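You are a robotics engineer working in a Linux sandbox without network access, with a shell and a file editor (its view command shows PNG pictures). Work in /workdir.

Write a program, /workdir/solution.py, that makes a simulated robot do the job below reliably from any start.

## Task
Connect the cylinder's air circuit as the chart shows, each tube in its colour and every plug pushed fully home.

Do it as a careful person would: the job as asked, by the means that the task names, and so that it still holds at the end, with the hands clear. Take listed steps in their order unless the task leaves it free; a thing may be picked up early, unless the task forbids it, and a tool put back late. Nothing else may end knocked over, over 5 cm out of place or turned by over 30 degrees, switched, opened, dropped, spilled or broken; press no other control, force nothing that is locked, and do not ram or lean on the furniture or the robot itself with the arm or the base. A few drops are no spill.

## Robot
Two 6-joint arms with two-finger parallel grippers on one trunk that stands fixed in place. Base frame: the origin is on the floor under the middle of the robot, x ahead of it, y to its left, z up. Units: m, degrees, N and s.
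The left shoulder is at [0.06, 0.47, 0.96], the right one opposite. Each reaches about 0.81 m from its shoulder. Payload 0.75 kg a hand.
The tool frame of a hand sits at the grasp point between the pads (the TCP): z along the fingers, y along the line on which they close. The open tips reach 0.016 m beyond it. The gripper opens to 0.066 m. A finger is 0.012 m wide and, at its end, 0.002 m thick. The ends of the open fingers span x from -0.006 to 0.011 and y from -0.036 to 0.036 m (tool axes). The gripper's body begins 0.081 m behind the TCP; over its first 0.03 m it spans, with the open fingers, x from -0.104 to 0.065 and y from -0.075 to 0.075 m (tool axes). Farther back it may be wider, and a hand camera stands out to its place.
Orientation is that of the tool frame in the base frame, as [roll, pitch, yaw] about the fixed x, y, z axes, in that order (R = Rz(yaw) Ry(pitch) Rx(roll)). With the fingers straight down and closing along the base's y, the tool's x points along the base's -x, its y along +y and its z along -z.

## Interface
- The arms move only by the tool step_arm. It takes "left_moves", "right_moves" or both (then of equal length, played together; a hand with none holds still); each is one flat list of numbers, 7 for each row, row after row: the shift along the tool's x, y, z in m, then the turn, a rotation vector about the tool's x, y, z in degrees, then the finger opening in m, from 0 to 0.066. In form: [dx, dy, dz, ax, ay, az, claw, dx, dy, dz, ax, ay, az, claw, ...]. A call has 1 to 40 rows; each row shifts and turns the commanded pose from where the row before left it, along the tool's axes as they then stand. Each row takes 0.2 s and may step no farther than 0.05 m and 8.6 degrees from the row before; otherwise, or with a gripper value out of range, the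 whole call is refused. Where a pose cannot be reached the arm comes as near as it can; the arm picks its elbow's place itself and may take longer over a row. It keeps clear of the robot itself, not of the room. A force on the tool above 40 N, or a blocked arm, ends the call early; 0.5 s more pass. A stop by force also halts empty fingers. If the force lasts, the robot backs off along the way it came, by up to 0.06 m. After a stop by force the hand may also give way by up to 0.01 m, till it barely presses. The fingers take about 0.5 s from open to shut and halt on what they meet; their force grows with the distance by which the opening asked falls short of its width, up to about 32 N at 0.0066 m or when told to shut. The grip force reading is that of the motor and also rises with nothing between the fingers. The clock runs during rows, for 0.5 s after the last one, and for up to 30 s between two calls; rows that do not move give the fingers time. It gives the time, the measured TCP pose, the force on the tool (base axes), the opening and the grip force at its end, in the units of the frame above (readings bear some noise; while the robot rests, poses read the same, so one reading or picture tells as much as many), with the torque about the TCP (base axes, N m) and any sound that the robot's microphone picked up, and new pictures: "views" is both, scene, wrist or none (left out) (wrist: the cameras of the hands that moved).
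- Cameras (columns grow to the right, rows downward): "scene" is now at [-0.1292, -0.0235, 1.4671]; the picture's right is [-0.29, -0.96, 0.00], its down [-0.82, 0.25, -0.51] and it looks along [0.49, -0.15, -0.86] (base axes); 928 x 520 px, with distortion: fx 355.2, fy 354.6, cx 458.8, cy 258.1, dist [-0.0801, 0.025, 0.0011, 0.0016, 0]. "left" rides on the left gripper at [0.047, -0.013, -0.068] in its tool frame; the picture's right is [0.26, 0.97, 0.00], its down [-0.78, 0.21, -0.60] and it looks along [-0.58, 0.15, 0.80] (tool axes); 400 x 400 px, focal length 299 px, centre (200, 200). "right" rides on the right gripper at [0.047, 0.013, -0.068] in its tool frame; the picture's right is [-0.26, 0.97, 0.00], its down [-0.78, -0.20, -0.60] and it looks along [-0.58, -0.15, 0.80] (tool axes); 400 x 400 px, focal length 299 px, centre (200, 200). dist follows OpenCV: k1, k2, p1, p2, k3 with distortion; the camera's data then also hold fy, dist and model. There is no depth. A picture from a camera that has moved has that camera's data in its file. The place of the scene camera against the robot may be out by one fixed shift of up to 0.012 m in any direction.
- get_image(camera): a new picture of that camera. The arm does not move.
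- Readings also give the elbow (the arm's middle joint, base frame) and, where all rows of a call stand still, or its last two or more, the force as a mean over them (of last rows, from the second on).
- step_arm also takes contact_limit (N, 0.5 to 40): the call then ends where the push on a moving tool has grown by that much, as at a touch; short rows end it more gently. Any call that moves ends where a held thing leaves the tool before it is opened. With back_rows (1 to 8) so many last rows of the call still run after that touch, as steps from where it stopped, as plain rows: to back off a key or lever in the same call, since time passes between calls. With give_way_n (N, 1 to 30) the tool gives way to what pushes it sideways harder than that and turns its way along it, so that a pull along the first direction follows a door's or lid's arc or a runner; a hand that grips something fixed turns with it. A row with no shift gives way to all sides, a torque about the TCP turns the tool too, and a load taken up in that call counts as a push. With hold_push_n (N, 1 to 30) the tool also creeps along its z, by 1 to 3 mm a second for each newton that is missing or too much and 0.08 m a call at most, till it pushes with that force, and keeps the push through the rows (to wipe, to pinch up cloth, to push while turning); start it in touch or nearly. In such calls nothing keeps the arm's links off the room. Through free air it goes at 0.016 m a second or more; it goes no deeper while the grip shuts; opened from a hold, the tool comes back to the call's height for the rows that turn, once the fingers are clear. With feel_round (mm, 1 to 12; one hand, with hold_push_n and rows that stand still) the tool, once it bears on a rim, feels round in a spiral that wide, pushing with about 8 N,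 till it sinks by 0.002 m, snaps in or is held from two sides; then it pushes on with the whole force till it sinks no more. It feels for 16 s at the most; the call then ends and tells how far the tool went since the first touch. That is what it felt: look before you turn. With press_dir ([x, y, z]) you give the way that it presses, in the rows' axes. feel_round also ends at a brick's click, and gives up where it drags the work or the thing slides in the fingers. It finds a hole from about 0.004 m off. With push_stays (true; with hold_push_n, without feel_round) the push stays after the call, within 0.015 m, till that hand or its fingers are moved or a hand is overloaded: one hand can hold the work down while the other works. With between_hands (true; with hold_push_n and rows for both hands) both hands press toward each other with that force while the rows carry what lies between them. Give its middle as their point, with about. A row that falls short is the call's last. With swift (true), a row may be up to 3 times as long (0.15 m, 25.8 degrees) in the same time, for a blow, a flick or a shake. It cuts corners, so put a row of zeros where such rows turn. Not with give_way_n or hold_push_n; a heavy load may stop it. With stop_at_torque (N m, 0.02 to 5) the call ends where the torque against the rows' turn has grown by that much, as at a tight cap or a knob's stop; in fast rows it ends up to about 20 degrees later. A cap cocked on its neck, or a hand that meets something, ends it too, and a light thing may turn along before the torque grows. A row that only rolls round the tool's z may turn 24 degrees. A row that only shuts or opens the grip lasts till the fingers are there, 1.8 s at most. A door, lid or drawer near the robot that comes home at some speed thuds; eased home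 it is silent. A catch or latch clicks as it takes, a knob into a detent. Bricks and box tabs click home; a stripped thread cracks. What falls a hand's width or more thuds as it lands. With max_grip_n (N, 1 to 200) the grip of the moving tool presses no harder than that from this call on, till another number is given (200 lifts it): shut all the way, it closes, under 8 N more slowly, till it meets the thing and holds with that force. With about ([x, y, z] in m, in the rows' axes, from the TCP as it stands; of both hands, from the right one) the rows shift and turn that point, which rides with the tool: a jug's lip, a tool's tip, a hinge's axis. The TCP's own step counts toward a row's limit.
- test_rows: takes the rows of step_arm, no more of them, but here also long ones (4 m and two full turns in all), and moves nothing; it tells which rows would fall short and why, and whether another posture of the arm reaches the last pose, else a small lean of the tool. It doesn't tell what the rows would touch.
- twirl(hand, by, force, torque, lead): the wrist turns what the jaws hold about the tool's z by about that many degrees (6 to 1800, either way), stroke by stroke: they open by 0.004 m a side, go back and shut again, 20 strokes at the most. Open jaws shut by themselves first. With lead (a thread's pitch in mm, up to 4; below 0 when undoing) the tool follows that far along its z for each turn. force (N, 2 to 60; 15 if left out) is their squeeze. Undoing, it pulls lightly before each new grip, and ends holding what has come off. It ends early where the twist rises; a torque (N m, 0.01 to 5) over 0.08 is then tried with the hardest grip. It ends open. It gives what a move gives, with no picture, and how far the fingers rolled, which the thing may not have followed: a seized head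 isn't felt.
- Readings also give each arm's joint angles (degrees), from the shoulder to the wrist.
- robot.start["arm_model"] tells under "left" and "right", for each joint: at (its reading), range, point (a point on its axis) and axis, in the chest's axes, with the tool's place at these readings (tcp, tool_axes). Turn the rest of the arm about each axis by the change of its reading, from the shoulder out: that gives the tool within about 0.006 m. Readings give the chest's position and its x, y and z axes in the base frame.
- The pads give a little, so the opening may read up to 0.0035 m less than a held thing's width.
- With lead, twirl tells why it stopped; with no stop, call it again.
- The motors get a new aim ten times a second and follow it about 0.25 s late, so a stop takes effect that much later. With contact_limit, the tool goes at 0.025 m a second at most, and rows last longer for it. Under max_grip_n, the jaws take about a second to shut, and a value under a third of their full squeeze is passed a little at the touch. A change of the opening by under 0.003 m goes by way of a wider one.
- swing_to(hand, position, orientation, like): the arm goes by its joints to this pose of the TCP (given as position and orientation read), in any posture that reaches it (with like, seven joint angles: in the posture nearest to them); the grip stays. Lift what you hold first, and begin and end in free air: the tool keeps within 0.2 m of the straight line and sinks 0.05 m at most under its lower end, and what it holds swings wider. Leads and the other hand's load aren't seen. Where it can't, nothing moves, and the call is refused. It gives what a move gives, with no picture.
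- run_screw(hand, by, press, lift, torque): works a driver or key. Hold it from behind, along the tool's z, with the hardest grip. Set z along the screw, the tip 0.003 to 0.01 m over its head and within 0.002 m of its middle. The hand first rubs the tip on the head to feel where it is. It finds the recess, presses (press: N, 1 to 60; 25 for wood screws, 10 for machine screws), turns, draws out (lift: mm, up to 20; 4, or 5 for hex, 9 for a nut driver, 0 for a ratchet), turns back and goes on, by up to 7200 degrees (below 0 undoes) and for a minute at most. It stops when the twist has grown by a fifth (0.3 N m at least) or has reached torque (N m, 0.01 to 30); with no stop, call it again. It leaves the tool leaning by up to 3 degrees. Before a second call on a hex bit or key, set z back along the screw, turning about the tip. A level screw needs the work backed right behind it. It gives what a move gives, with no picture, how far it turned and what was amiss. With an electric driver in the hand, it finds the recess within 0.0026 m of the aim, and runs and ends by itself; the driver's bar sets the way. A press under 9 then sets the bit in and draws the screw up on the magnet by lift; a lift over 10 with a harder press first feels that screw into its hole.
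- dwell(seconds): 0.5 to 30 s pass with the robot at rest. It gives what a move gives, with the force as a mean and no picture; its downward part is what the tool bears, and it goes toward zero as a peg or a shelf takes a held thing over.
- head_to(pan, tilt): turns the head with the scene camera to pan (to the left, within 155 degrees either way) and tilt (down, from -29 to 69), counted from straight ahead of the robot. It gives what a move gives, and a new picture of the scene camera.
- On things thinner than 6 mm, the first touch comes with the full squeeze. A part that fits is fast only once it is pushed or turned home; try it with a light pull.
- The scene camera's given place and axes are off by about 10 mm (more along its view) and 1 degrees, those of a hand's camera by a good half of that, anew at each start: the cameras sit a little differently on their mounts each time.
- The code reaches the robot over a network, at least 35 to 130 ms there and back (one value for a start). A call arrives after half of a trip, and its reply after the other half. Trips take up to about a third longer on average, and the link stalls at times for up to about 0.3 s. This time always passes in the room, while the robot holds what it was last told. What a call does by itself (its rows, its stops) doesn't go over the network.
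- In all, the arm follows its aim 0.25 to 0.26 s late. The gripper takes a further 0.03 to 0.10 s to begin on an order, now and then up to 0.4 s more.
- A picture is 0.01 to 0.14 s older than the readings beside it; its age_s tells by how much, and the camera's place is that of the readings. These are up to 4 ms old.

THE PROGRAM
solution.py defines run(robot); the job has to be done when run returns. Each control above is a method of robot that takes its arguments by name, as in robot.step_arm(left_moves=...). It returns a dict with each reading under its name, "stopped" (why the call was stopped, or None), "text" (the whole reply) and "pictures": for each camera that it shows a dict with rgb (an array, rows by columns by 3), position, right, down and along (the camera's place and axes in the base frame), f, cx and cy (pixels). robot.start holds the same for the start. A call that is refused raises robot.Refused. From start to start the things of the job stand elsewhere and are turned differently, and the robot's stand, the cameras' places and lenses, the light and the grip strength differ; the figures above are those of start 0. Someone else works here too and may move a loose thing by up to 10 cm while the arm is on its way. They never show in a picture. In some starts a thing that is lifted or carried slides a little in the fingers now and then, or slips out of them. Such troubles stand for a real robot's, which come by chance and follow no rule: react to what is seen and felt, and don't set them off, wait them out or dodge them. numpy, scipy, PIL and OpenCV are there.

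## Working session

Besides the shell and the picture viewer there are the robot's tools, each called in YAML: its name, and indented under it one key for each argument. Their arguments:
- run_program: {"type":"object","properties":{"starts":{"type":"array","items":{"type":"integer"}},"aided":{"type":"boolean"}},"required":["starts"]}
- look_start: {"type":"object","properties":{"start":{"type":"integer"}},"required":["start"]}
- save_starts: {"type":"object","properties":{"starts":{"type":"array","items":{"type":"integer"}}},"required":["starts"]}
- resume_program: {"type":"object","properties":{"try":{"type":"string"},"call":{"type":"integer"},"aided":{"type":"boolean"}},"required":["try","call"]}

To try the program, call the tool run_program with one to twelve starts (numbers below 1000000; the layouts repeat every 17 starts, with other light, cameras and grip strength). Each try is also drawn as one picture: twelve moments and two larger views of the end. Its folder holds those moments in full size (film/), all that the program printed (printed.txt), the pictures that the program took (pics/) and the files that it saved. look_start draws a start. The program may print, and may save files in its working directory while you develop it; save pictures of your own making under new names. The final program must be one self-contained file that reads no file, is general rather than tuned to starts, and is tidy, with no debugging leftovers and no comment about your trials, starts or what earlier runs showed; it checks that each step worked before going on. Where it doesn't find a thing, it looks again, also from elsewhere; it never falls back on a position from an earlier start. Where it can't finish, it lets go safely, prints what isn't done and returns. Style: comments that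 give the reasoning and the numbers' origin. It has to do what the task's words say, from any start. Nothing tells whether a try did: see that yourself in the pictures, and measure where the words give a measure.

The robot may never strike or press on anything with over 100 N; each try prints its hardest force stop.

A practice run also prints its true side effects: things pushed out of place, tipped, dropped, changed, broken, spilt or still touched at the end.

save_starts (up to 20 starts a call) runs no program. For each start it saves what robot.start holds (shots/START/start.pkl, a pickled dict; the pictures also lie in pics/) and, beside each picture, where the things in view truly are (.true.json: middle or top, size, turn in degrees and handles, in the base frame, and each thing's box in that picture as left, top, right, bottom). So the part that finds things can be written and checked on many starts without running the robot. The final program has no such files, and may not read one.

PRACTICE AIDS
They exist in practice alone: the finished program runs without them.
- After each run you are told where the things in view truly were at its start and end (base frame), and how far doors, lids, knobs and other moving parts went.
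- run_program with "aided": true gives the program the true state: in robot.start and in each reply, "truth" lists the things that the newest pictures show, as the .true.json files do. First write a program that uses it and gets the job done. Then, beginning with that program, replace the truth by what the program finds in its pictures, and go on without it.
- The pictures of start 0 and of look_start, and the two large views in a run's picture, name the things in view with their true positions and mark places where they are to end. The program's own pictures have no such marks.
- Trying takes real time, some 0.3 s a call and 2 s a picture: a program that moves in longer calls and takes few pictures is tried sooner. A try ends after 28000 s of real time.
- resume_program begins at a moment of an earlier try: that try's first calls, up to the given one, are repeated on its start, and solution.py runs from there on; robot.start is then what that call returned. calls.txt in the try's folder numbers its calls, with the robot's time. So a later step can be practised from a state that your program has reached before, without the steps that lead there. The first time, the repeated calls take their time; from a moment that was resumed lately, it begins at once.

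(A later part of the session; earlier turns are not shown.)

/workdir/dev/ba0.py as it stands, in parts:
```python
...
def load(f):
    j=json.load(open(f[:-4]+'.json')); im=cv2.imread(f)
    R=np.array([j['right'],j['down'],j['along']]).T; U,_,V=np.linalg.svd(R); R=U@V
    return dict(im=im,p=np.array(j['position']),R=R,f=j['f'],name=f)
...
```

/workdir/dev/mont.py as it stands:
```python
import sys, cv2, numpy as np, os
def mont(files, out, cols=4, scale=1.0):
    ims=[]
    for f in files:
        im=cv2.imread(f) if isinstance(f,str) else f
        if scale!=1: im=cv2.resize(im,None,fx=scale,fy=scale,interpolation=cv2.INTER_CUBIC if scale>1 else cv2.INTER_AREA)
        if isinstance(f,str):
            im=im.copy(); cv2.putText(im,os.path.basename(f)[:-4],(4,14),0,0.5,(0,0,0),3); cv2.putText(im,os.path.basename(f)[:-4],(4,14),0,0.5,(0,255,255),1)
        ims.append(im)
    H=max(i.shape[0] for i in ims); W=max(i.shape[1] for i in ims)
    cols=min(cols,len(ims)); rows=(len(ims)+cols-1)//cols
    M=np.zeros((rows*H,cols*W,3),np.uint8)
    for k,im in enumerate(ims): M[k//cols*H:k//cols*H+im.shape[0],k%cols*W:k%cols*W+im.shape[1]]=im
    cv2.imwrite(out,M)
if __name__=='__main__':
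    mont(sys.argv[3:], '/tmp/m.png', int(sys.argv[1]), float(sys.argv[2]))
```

View /workdir/runs/021_start0/film.png

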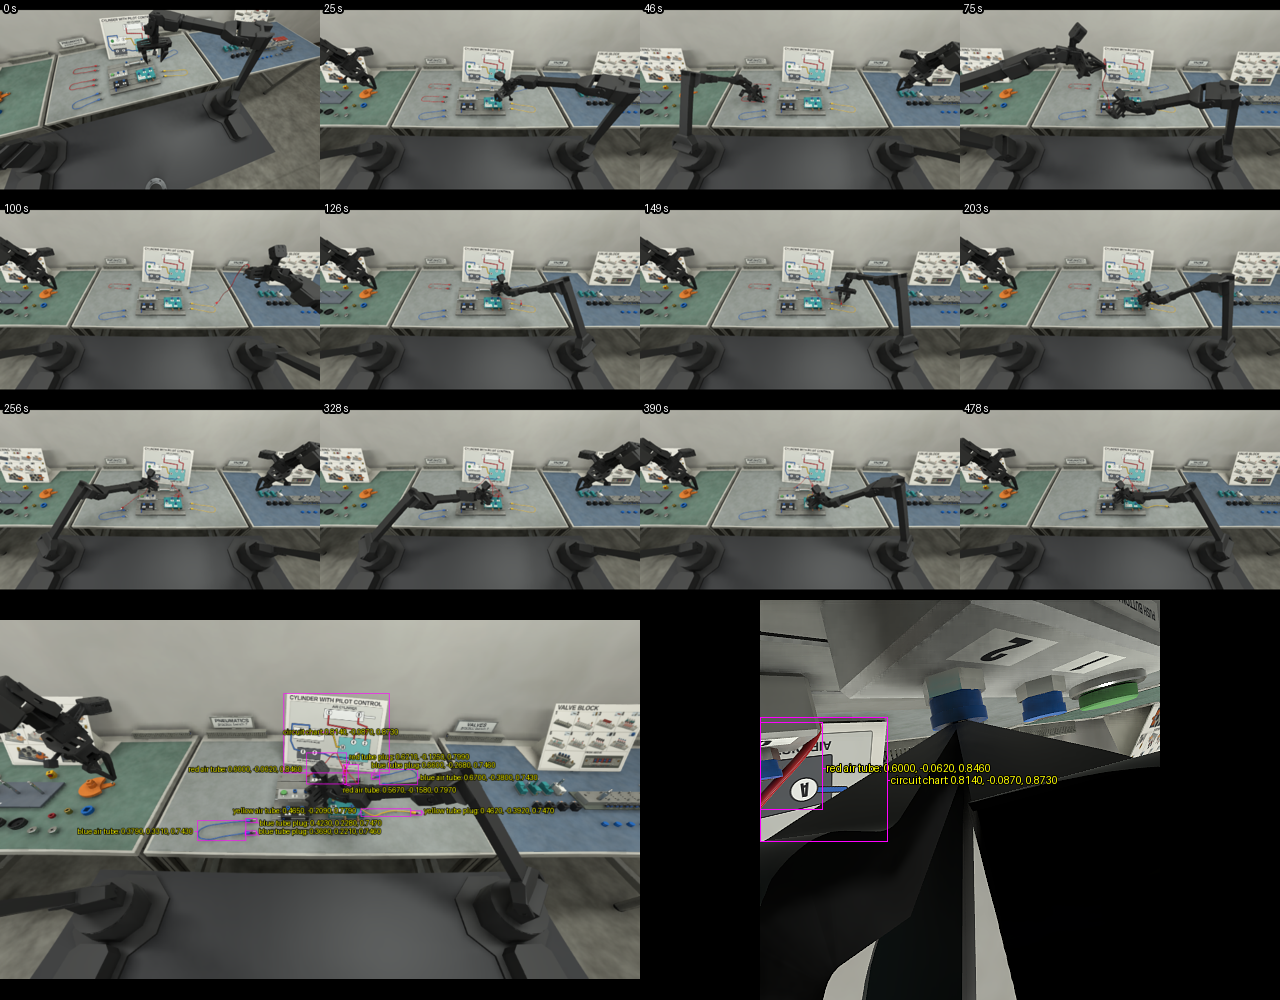

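```bash
cd /workdir/runs; grep -vE "bear|hold|pull|seated|settled|at touch" 020_start7/dbg.txt | cut -c1-170 | sed -n 1,150p
```

```text
  8 survey left shift [0.9 2.3 6. ] 0.29 [-13.7  15.4   0. ] [-0.3  2.4  3.1] 5
 14 survey right shift [-2.6 -0.4 -5.9] 0.27 [-16.9  13.5   3.4] [ 1.6 -0.3 -0.3] 4
 17 survey right shift [-2.6 -0.4 -5.9] 0.27 [-11.5  12.6   4.2] [ 1.7  0.9 -0.3] 5
 20 bench [ 0.385 -0.07   0.791] scene error [-12.6  14.    0. ] [array([-1.1,  1.4,  0. ]), array([ 1.1, -1.4,  4.2])]
 21 scene red 0.80 (-10,311) -69; 0.76 (38,336) -59; 0.69 (126,305) -109; 0.66 (172,285) -120; 0.48 (-43,491) 119;
 21 MOVE red hand over right R 5.0 ('left', 65, 0, 0, False) [-10.1 311.4 -44.7] (array([  34. , -342.3]), -110)
 23   near 1.23 0.47 [-7.3 -4.8  3.3] yaw -70->-63 pitch 1
 23   grasp Grasp(cost=0.0, hand='left', slant=65, swing=0, roll=0, flipped=False)
 25   near 1.31 0.49 [ 3.2 -0.4 -1.4] yaw -63->-63 pitch -0
 28   down [ 1.  -0.  -0.1] [-2.3  2.2  2.4]
 31   held 0.56 gap 0.0116 ahead 2.1 deep 6.0 y -0.0 slant 66 side -1
 37   near 0.97 0.43 [16.2 77.9 -9.5] yaw -180->19 pitch -86
 39   near 1.35 0.58 [-7.8 -9.8 -7.3] yaw 19->-104 pitch -84
 41   near 1.32 0.60 [ 6.7 -4.2  2.7] yaw -104->8 pitch -86
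 43   near 1.30 0.60 [-5.7  1.6 -0.4] yaw 8->-80 pitch -87
 50   held 0.53 gap 0.0107 ahead 7.0 deep 13.3 y -1.1 slant 54 side -4
 64   held 0.50 gap 0.0106 ahead 7.2 deep 13.4 y -1.0 slant 56 side -3
 64   port R 0.30 [-7.6 -8.1  0.2] tip [-14.  -20.9  20.1] tilt [ 0.3 -3.6]
 66   held 0.54 gap 0.0106 ahead 7.3 deep 13.1 y -1.0 slant 57 side -3
 66   port R 0.40 [4.1 1.3 3.4] tip [-11.6 -21.2   4.2] tilt [-0.2 -0.4]
 68   held 0.52 gap 0.0106 ahead 6.9 deep 13.4 y -1.0 slant 55 side -3
 68   port R 0.24 [-3.1  1.1 -5.3] tip [ 4.7 -1.3  8.5] tilt [1.6 0.9]
 72   touch [2.9 0.6 3.6] [-2.3 -3.2  7.1]
 73   held 0.58 gap 0.0104 ahead 7.3 deep 14.0 y -0.9 slant 59 side -3
 84    heard: snap
 89   held 0.46 gap 0.0092 ahead 6.9 deep 15.9 y -0.5 slant 62 side -1
 95 scene red 0.69 (126,305) -109; 0.66 (11,-284) -170; 0.65 (172,285) -120; 0.43 (45,-122) 70;
 95   gaps [30.  0. 30.]
 95 MOVE red plug in right M2 0.0 ('right', 55, 0, 0, False) [  11.4 -284.5  -44.7] None
 97   near 1.29 0.46 [-4.9  2.1 -1.4] yaw -170->-178 pitch 10
 97   grasp None
101 scene red 0.69 (125,306) -120; 0.66 (11,-284) -170; 0.65 (172,285) -120; 0.42 (43,-125) 70;
101   gaps [ 0. 30.]
101 MOVE red plug in right M2 0.0 ('right', 55, 0, 0, False) [  11.4 -284.5  -44.7] None
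103   near 1.30 0.47 [-5.8  2.4 -0.9] yaw -170->-179 pitch 11
103   grasp None
107 scene red 0.69 (126,305) -109; 0.66 (172,285) -120; 0.66 (11,-286) -170; 0.42 (45,-122) 70;
107   gaps [30. 30.  0.]
107 MOVE red plug in right M2 0.0 ('right', 55, 0, 0, False) [  11.4 -286.5  -44.7] None
109   near 1.31 0.46 [-5.2  4.2 -0.4] yaw -170->-177 pitch 12
109   grasp None
113 scene red 0.69 (126,305) -109; 0.66 (11,-284) -170; 0.66 (172,285) -120; 0.42 (43,-125) 70;
113   gaps [30.  0. 30.]
113 MOVE red lay down right M2 9.0 ('right', 90, 0, 0, False) [  11.4 -284.5  -44.7] None
115   near 1.23 0.42 [-1.7  1.4 -1.2] yaw -170->-179 pitch 2
115   grasp Grasp(cost=0.0, hand='right', slant=90, swing=0, roll=0, flipped=False)
117   near 1.22 0.44 [-1.4 -2.3  0.2] yaw -179->-179 pitch 5
122   down [0.8 0.6 1.8] [-8.5 -1.2  8.1]
125   held 0.38 gap 0.0115 ahead 4.9 deep 6.1 y -0.4 slant 93 side -1
134 scene red 0.77 (85,-311) -160; 0.69 (125,306) -120; 0.66 (172,285) -120; 0.54 (120,-293) 29;
134   gaps [ 0. 30.]
134 MOVE red plug in right M2 0.0 ('right', 55, 0, 0, False) [  85.4 -311.   -44.7] None
136   near 1.27 0.47 [-5.3  1.2 -5.6] yaw -160->-161 pitch 7
136   grasp Grasp(cost=1.8, hand='right', slant=64, swing=0, roll=0, flipped=False)
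138   near 1.32 0.53 [-0.2 -2.7  0.6] yaw -161->-159 pitch 4
141   down [-0.7 -0.8  2.7] [-1.5 -0.5 11.3]
144   held 0.48 gap 0.0119 ahead 1.3 deep 5.8 y -0.2 slant 60 side -1
146   held 0.50 gap 0.0114 ahead 1.4 deep 4.7 y -0.3 slant 59 side 1
146   port M2 0.44 [ 3.1 -3.5  6.1] tip [-18.5 -25.   18.3] tilt [1.  1.5]
148   held 0.54 gap 0.0114 ahead 1.4 deep 4.8 y -0.3 slant 59 side 1
148   port M2 0.45 [ 1.3  1.1 -1.1] tip [ -4.6 -22.8   9.1] tilt [-0.8 -0.4]
150   held 0.51 gap 0.0114 ahead 1.4 deep 5.0 y -0.2 slant 59 side 1
150   port M2 0.51 [-0.6  1.   0.4] tip [1.8 0.4 6. ] tilt [-0.1 -0.3]
156   touch [ 1.9 -0.2  0.6] [-0.9 -0.4  2.1]
157   held 0.53 gap 0.0114 ahead 1.3 deep 4.9 y -0.2 slant 59 side 1
160    heard: snap
165   held 0.43 gap 0.0114 ahead 1.0 deep 6.3 y -0.4 slant 64 side -1
171 scene red 0.69 (126,305) -109; 0.66 (172,285) -120; 0.60 (63,-75) 130;
171 MOVE red plug in left C 0.9 ('left', 55, 0, 0, False) [126.5 305.8 -44.7] (array([ 86.2, 374.3]), 100)
173   near 1.26 0.43 [-8.1 -4.8  4. ] yaw -110->-108 pitch 7
173   grasp None
177 scene red 0.69 (126,305) -109; 0.65 (172,285) -120; 0.60 (63,-75) 130;
177 MOVE red plug in left C 3.7 ('left', 55, 20, 0, False) [172.4 285.5 -44.7] (array([ 86.2, 374.3]), 100)
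179   near 1.23 0.42 [-6.  -5.1  2.9] yaw -120->-109 pitch 5
179   grasp Grasp(cost=1.2944444444444445, hand='left', slant=58, swing=10, roll=0, flipped=False)
181   near 1.22 0.44 [0.8 0.4 0.4] yaw -109->-112 pitch 5
183   down [-1.4 -0.6  1.9] [-10.    5.4   8.4]
186   held 0.50 gap 0.0116 ahead 2.5 deep 4.7 y 0.3 slant 58 side -0
192   held 0.50 gap 0.0115 ahead 2.5 deep 4.0 y 0.2 slant 58 side -1
192   port C 0.54 [ 1.   1.1 -1.1] tip [-14.   32.1  17.1] tilt [-0.3 -0.3]
194   held 0.49 gap 0.0115 ahead 2.5 deep 4.0 y 0.2 slant 58 side -1
194   port C 0.54 [0.6 0.5 0.5] tip [-4.3 21.7  6.1] tilt [-0. -0.]
196   held 0.48 gap 0.0115 ahead 2.5 deep 4.0 y 0.2 slant 59 side -1
196   port C 0.45 [-0.8 -1.3  0.2] tip [-1.9  2.5  2.3] tilt [-1.1  0.5]
200   touch [ 0.9 -0.3 -1.7] [ 1.5 -0.4  3. ]
201   held 0.48 gap 0.0115 ahead 2.5 deep 4.1 y 0.2 slant 59 side -1
202   felt [ 1.7 -2.7 -9.9] [ 0.8  5.  10.3] 
205    heard: snap
210   held 0.42 gap 0.0114 ahead 1.5 deep 5.0 y 0.2 slant 62 side -0
216 scene red 0.72 (144,325) 110; 0.60 (86,-98) -40;
216   gaps [4.]
216 MOVE red plug in left M4 2.9 ('left', 66, -10, 0, False) [144.3 325.  -44.7] None
218   near 1.19 0.51 [-10.1  -2.4   1.4] yaw 110->118 pitch 1
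218   grasp Grasp(cost=4.494444444444445, hand='left', slant=66, swing=-10, roll=-8, flipped=False)
220   near 1.21 0.47 [-0.6  2.  -0.7] yaw 118->118 pitch 0
224   down [ 0.8 -0.6  1.9] [-1.7  0.5  6.5]
227   held 0.43 gap 0.0116 ahead 4.7 deep 6.9 y 0.3 slant 64 side 0
229   held 0.53 gap 0.0116 ahead 5.1 deep 6.2 y 0.3 slant 67 side -0
229   port M4 0.00 [-8.6  8.7 14.4] tip [ 2.3 28.8 10.8] tilt [-1.1  2.3]
232   held 0.55 gap 0.0116 ahead 4.9 deep 5.8 y 0.4 slant 65 side 0
232   port M4 0.00 [0. 0. 0.] tip [-19.2  22.4  30.4] tilt [ 2.1 -3.1]
235   held 0.51 gap 0.0116 ahead 4.9 deep 5.9 y 0.3 slant 65 side 0
235   port M4 0.00 [0. 0. 0.] tip [10.4 36.2 24.4] tilt [ 0.8 -1.1]
246 scene red 0.69 (106,333) 130; 0.59 (86,-98) -40;
246   gaps [2.]
246 MOVE red plug in left M4 1.8 ('left', 64, 0, 0, False) [106.1 333.8 -44.7] None
248   near 1.26 0.45 [-10.1  -2.9   2.2] yaw 130->139 pitch 2
248   grasp Grasp(cost=2.894444444444445, hand='left', slant=66, swing=-10, roll=0, flipped=False)
250   near 1.29 0.47 [-0.6  0.5 -0.2] yaw 139->139 pitch 2
255   down [0.5 1.  0.5] [-4.7  3.3  3.3]
258   held 0.51 gap 0.0116 ahead 2.5 deep 6.0 y 0.3 slant 67 side 0
260   held 0.52 gap 0.0116 ahead 2.4 deep 5.7 y 0.4 slant 66 side 0
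260   port M4 0.00 [-0.5  5.8  1.1] tip [-4.8 30.5 19.7] tilt [0.6 0. ]
263   held 0.54 gap 0.0116 ahead 2.5 deep 5.6 y 0.4 slant 67 side 0
263   port M4 0.00 [0. 0. 0.] tip [-18.1  25.6  27.6] tilt [ 0.9 -1.5]
266   held 0.50 gap 0.0116 ahead 2.7 deep 6.5 y 0.2 slant 69 side 0
266   port M4 0.00 [0. 0. 0.] tip [ 6.5 36.3 24.1] tilt [-0.7  0.4]
277 scene red 0.71 (104,311) 150; 0.60 (86,-98) -40;
277   gaps [4.]
277 MOVE red plug in left M4 4.5 ('left', 66, -10, -8, False) [104.1 311.3 -44.7] None
279   near 1.24 0.46 [-9.4  0.7  1.2] yaw 150->148 pitch 2
279   grasp None
283 scene red 0.71 (104,311) 150; 0.59 (86,-98) -40;
283   gaps [4.]
283 MOVE red plug in left M4 4.5 ('left', 66, -10, -8, False) [104.1 311.3 -44.7] None
285   near 1.26 0.48 [-9.6  0.7  1. ] yaw 150->148 pitch 2
285   grasp Grasp(cost=7.644444444444446, hand='left', slant=66, swing=-28, roll=0, flipped=False)
287   near 1.21 0.46 [0.9 0.2 1.2] yaw 148->149 pitch 2
291   down [ 1.8 -1.1  0.2] [-2.4  1.8  4.1]
294   held 0.52 gap 0.0115 ahead 11.3 deep 6.5 y 0.4 slant 70 side 0
296   held 0.44 gap 0.0115 ahead 11.3 deep 5.7 y 0.4 slant 70 side 0
296   port M4 0.00 [0. 0. 0.] tip [-6.1 36.1 24.8] tilt [ 0.8 -0. ]
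299   held 0.44 gap 0.0115 ahead 11.3 deep 6.1 y 0.4 slant 69 side 1
299   port M4 0.00 [0. 0. 0.] tip [-21.8  28.7  27.4] tilt [ 0.8 -1.4]
302   held 0.45 gap 0.0115 ahead 11.2 deep 6.0 y 0.4 slant 69 side 0
302   port M4 0.00 [0. 0. 0.] tip [10.5 36.4 22.2] tilt [ 0.5 -1.2]
313 scene red 0.72 (106,319) 150; 0.60 (63,-75) 130;
313   gaps [0.]
313 MOVE red lay down left M4 10.4 ('left', 90, 0, 0, False) [106.7 319.7 -44.7] None
315   near 1.24 0.51 [-12.1  -2.    2.5] yaw 150->153 pitch -8
315   grasp Grasp(cost=0.0, hand='left', slant=90, swing=0, roll=0, flipped=False)
317   near 1.18 0.49 [-0.4  1.8 -1.4] yaw 153->153 pitch -2
323   down [-0.5  0.5  2.3] [-0.5  0.3  1. ]
326   held 0.38 gap 0.0116 ahead 2.0 deep 2.1 y 0.4 slant 98 side -1
335 scene red 0.75 (15,304) 170; 0.60 (86,-98) -40;
335   gaps [18.]
335 MOVE red plug in left M4 0.0 ('left', 55, 0, 0, False) [ 15.5 304.1 -44.7] None
337   near 1.22 0.50 [-10.8  -2.8   4. ] yaw 170->170 pitch 7
337   grasp Grasp(cost=1.8, hand='left', slant=64, swing=0, roll=0, flipped=False)
339   near 1.27 0.56 [ 0.7 -0.6  0.5] yaw 170->170 pitch 5
```

```bash
cd /workdir/runs/020_start7; ls d*.jpg | head -70 | tr '\n' ' '
```

```text
d008_survey.jpg d014_survey.jpg d017_survey.jpg d021_scene_red.jpg d023_near.jpg d025_near.jpg d035_hang.jpg d037_near.jpg d039_near.jpg d041_near.jpg d043_near.jpg d053_seesaw.jpg d061_hang.jpg d064_portR.jpg d066_portR.jpg d068_portR.jpg d073_touchR.jpg d089_seatedR.jpg d095_scene_red.jpg d097_near.jpg d101_scene_red.jpg d103_near.jpg d107_scene_red.jpg d109_near.jpg d113_scene_red.jpg d115_near.jpg d117_near.jpg d134_scene_red.jpg d136_near.jpg d138_near.jpg d146_portM2.jpg d148_portM2.jpg d150_portM2.jpg d157_touchM2.jpg d165_seatedM2.jpg d171_scene_red.jpg d173_near.jpg d177_scene_red.jpg d179_near.jpg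 d181_near.jpg d189_hang.jpg d192_portC.jpg d194_portC.jpg d196_portC.jpg d201_touchC.jpg d210_seatedC.jpg d216_scene_red.jpg d218_near.jpg d220_near.jpg d229_portM4.jpg d232_portM4.jpg d235_portM4.jpg d246_scene_red.jpg d248_near.jpg d250_near.jpg d260_portM4.jpg d263_portM4.jpg d266_portM4.jpg d277_scene_red.jpg d279_near.jpg d283_scene_red.jpg d285_near.jpg d287_near.jpg d296_portM4.jpg d299_portM4.jpg d302_portM4.jpg d313_scene_red.jpg d315_near.jpg d317_near.jpg d335_scene_red.jpg 
```

```bash
cd /workdir/runs/020_start7; python3 ../../dev/mont.py 4 0.85 d037_near.jpg d043_near.jpg d064_portR.jpg d068_portR.jpg d089_seatedR.jpg d097_near.jpg d173_near.jpg d229_portM4.jpg d232_portM4.jpg d260_portM4.jpg d192_portC.jpg d194_portC.jpg
```

```text
(no output)
```

View /tmp/m.png

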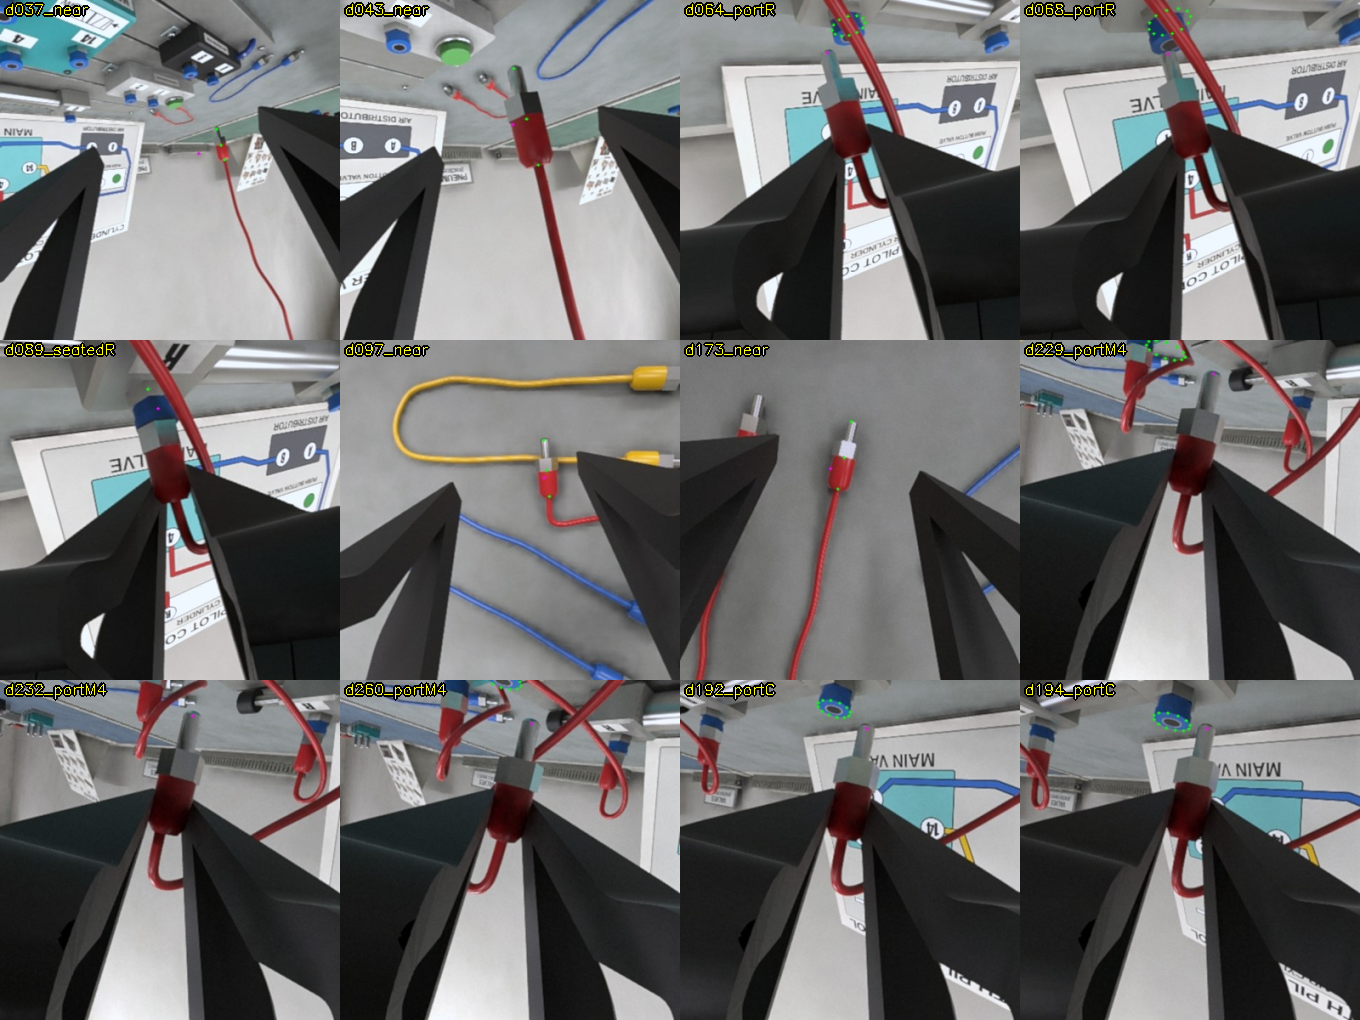

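```bash
cd /workdir/dev; python3 - <<'E'
import pickle,collections
c=collections.Counter()
for run in ('020_start0','020_start7'):
  for n,name,kw,r in pickle.load(open('/workdir/runs/%s/log.pkl'%run,'rb')):
    if 'heard' in r: c[(name,str(r['heard']))]+=1
    if n in (5,82) and run.endswith('0'): print(name,list(r))
print(c)
E
grep -rh "heard" ../runs/*/dbg.txt | sed 's/^ *[0-9]* *//' | sort | uniq -c; cat /tmp/t.py | head -20; time python3 /tmp/t.py | cut -c1-250
```

```text
head_to ['stopped', 'text', 't', 'left_position', 'left_orientation', 'left_force', 'left_moment', 'left_finger_gap', 'left_grip_force', 'left_joint angles', 'left_elbow', 'right_position', 'right_orientation', 'right_force', 'right_moment', 'right_finger_gap', 'right_grip_force', 'right_joint angles', 'right_elbow', 'chest position', 'chest axes', 'head pan, tilt']
step_arm ['stopped', 'text', 't', 'left_position', 'left_orientation', 'left_force', 'left_moment', 'left_finger_gap', 'left_grip_force', 'left_joint angles', 'left_elbow', 'right_position', 'right_orientation', 'right_force', 'right_moment', 'right_finger_gap', 'right_grip_force', 'right_joint angles', 'right_elbow', "right joints allow a turn about the tool's z of", 'chest position', 'chest axes', 'head pan, tilt', 'heard']
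Counter({('step_arm', 'snap'): 19})
      1 heard: pop
     24 heard: snap
import sys; sys.path.insert(0,'/workdir/dev')
from lib import *
import time
ns={}; load_parts(ns); globals().update({k:v for k,v in ns.items() if k not in ('mm',)})
for i,(x,y) in enumerate(M14S):
    o=np.array([x,y,PORT_TOP]); b=Bench(o,np.array([x+0.27,y+0.06,TABLE]),0); out=[]; t=time.time()
    for c,*ports in CIRCUIT:
        rs=sorted(routes(b,ports),key=lambda r:r.cost+r.ways[0][0])
        out.append(' '.join('%s:%s%d/%.1f/%d'%(r.hand[0].upper(),r.port,r.ways[0][2],r.cost,bearing(r.site.tip)) for r in rs[:2]))
        b.plugged|=set(ports)
    print(i,' | '.join(out),'%.0fs'%(time.time()-t),flush=True)
0 R:R55/0.1/-120 R:M255/1.6/-59 | R:M455/0.0/-90 L:C55/2.1/130 | L:P255/0.1/110 R:M1455/0.2/-100 | L:P155/0.0/100 L:A55/0.3/59 | R:M155/0.0/-80 L:B55/0.0/100 2s
1 R:R55/0.1/-120 R:M255/1.6/-59 | R:M455/0.0/-90 L:C55/2.0/130 | L:P255/0.1/100 R:M1455/0.2/-100 | L:P155/0.0/100 L:A55/0.3/59 | R:M155/0.0/-80 L:B55/0.0/100 2s
2 R:R55/0.1/-109 R:M255/0.8/-59 | R:M455/0.0/-90 L:C55/1.2/110 | L:P255/0.1/100 R:M1455/0.2/-100 | L:P155/0.0/100 L:A55/0.6/59 | R:M155/0.0/-90 L:B55/0.0/100 2s
3 R:R55/0.1/-120 R:M255/2.0/-59 | L:C55/0.8/90 L:M455/9.6/90 | L:P255/0.1/90 L:M1455/4.4/100 | L:P155/0.0/110 | R:M155/0.0/-80 L:B55/0.0/100 2s
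4 R:R55/0.2/-120 R:M255/3.0/-120 | L:C55/1.2/110 L:M455/10.4/100 | L:P255/0.1/100 L:M1455/4.4/100 | L:P155/0.0/100 | R:M155/0.0/-90 L:B55/0.0/100 2s
5 R:R55/0.0/-109 R:M255/0.1/-59 | R:M455/0.0/-69 L:C55/0.7/90 | L:P255/0.1/90 R:M1455/0.2/-100 | L:P155/0.0/70 L:A55/0.0/59 | R:M155/0.0/-69 L:B55/0.0/90 2s
6 R:R55/0.0/-109 R:M255/0.0/-59 | R:M455/0.0/-90 L:C55/1.1/100 | L:P255/0.1/100 R:M1455/0.2/-100 | L:P155/0.0/110 L:A55/0.0/59 | R:M155/0.0/-69 R:B55/3.1/-100 2s
7 R:R55/0.0/-90 R:M255/0.0/-59 | R:M455/0.0/-90 L:C55/0.9/100 | L:P255/0.1/90 R:M1455/0.3/-90 | L:P155/0.0/110 L:A55/0.0/59 | R:M155/0.0/-69 R:B55/3.7/-100 2s
8 R:R55/0.0/-109 R:M255/0.0/-59 | R:M455/0.0/-90 L:C55/0.5/90 | L:P255/0.0/70 R:M1455/0.3/-90 | L:P155/0.0/70 L:A55/0.0/59 | R:M155/0.0/-69 R:B55/3.8/-100 2s
9 R:R55/0.0/-90 R:M255/0.0/-59 | R:M455/0.0/-90 L:C55/0.9/100 | L:P255/0.1/90 R:M1455/0.3/-90 | L:P155/0.0/110 L:A55/0.0/59 | R:M155/0.0/-69 R:B55/3.8/-100 2s
10 R:R55/0.1/-120 R:M255/1.7/-59 | L:C55/1.3/110 L:M455/10.4/100 | L:P255/0.1/100 R:M1455/0.2/-100 | L:P155/0.0/100 | R:M155/0.0/-80 L:B55/0.0/100 2s
11 R:R55/0.1/-120 R:M255/1.6/-59 | L:C55/0.8/90 L:M455/10.4/100 | L:P255/0.1/90 R:M1455/0.8/-100 | L:P155/0.0/110 | R:M155/0.0/-80 L:B55/0.0/100 2s
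12 R:R55/0.0/-109 R:M255/0.0/-59 | R:M455/0.0/-90 L:C55/0.8/100 | L:P255/0.1/90 R:M1455/0.3/-90 | L:P155/0.0/110 L:A55/0.0/59 | R:M155/0.0/-69 R:B55/3.7/-100 2s
13 R:R55/0.1/-120 R:M255/1.6/-59 | R:M455/0.0/-90 R:C55/3.4/-109 | L:P255/0.1/110 R:M1455/0.2/-100 | L:P155/0.0/110 L:A55/1.0/59 | R:M155/0.0/-90 R:B55/2.4/-100 2s
14 R:R55/0.0/-109 R:M255/0.2/-59 | R:M455/0.0/-109 L:C55/1.4/110 | L:P255/0.1/100 R:M1455/0.2/-100 | L:P155/0.0/100 L:A55/0.1/59 | R:M155/0.0/-90 L:B55/0.0/100 2s
15 R:R55/0.0/-90 R:M255/0.0/-59 | R:M455/0.0/-90 L:C55/1.1/100 | L:P255/0.1/100 R:M1455/0.3/-90 | L:P155/0.0/90 L:A55/0.0/59 | R:M155/0.0/-69 R:B55/3.9/-90 2s
16 R:R55/0.0/-109 R:M255/0.4/-59 | L:C55/0.4/90 L:M455/9.6/90 | L:P255/0.0/70 R:P255/3.9/-109 | L:P155/0.0/70 | R:M155/0.0/-69 L:B55/0.0/90 2s
real	0m33.114s
user	0m33.083s
sys	0m0.072s
```

```bash
cd /workdir/runs/020_start7; python3 - <<'E'
import cv2,numpy as np,glob
fs=['d095_scene_red.jpg','d216_scene_red.jpg','d335_scene_red.jpg',sorted(glob.glob('d*scene_blue.jpg'))[-1]]
ims=[cv2.resize(cv2.imread(f)[130:330,260:700],None,fx=1.6,fy=1.6,interpolation=cv2.INTER_CUBIC) for f in fs]
cv2.imwrite('/tmp/m.png',np.vstack([np.hstack(ims[:2]),np.hstack(ims[2:])]))
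E
```

```text
(no output)
```

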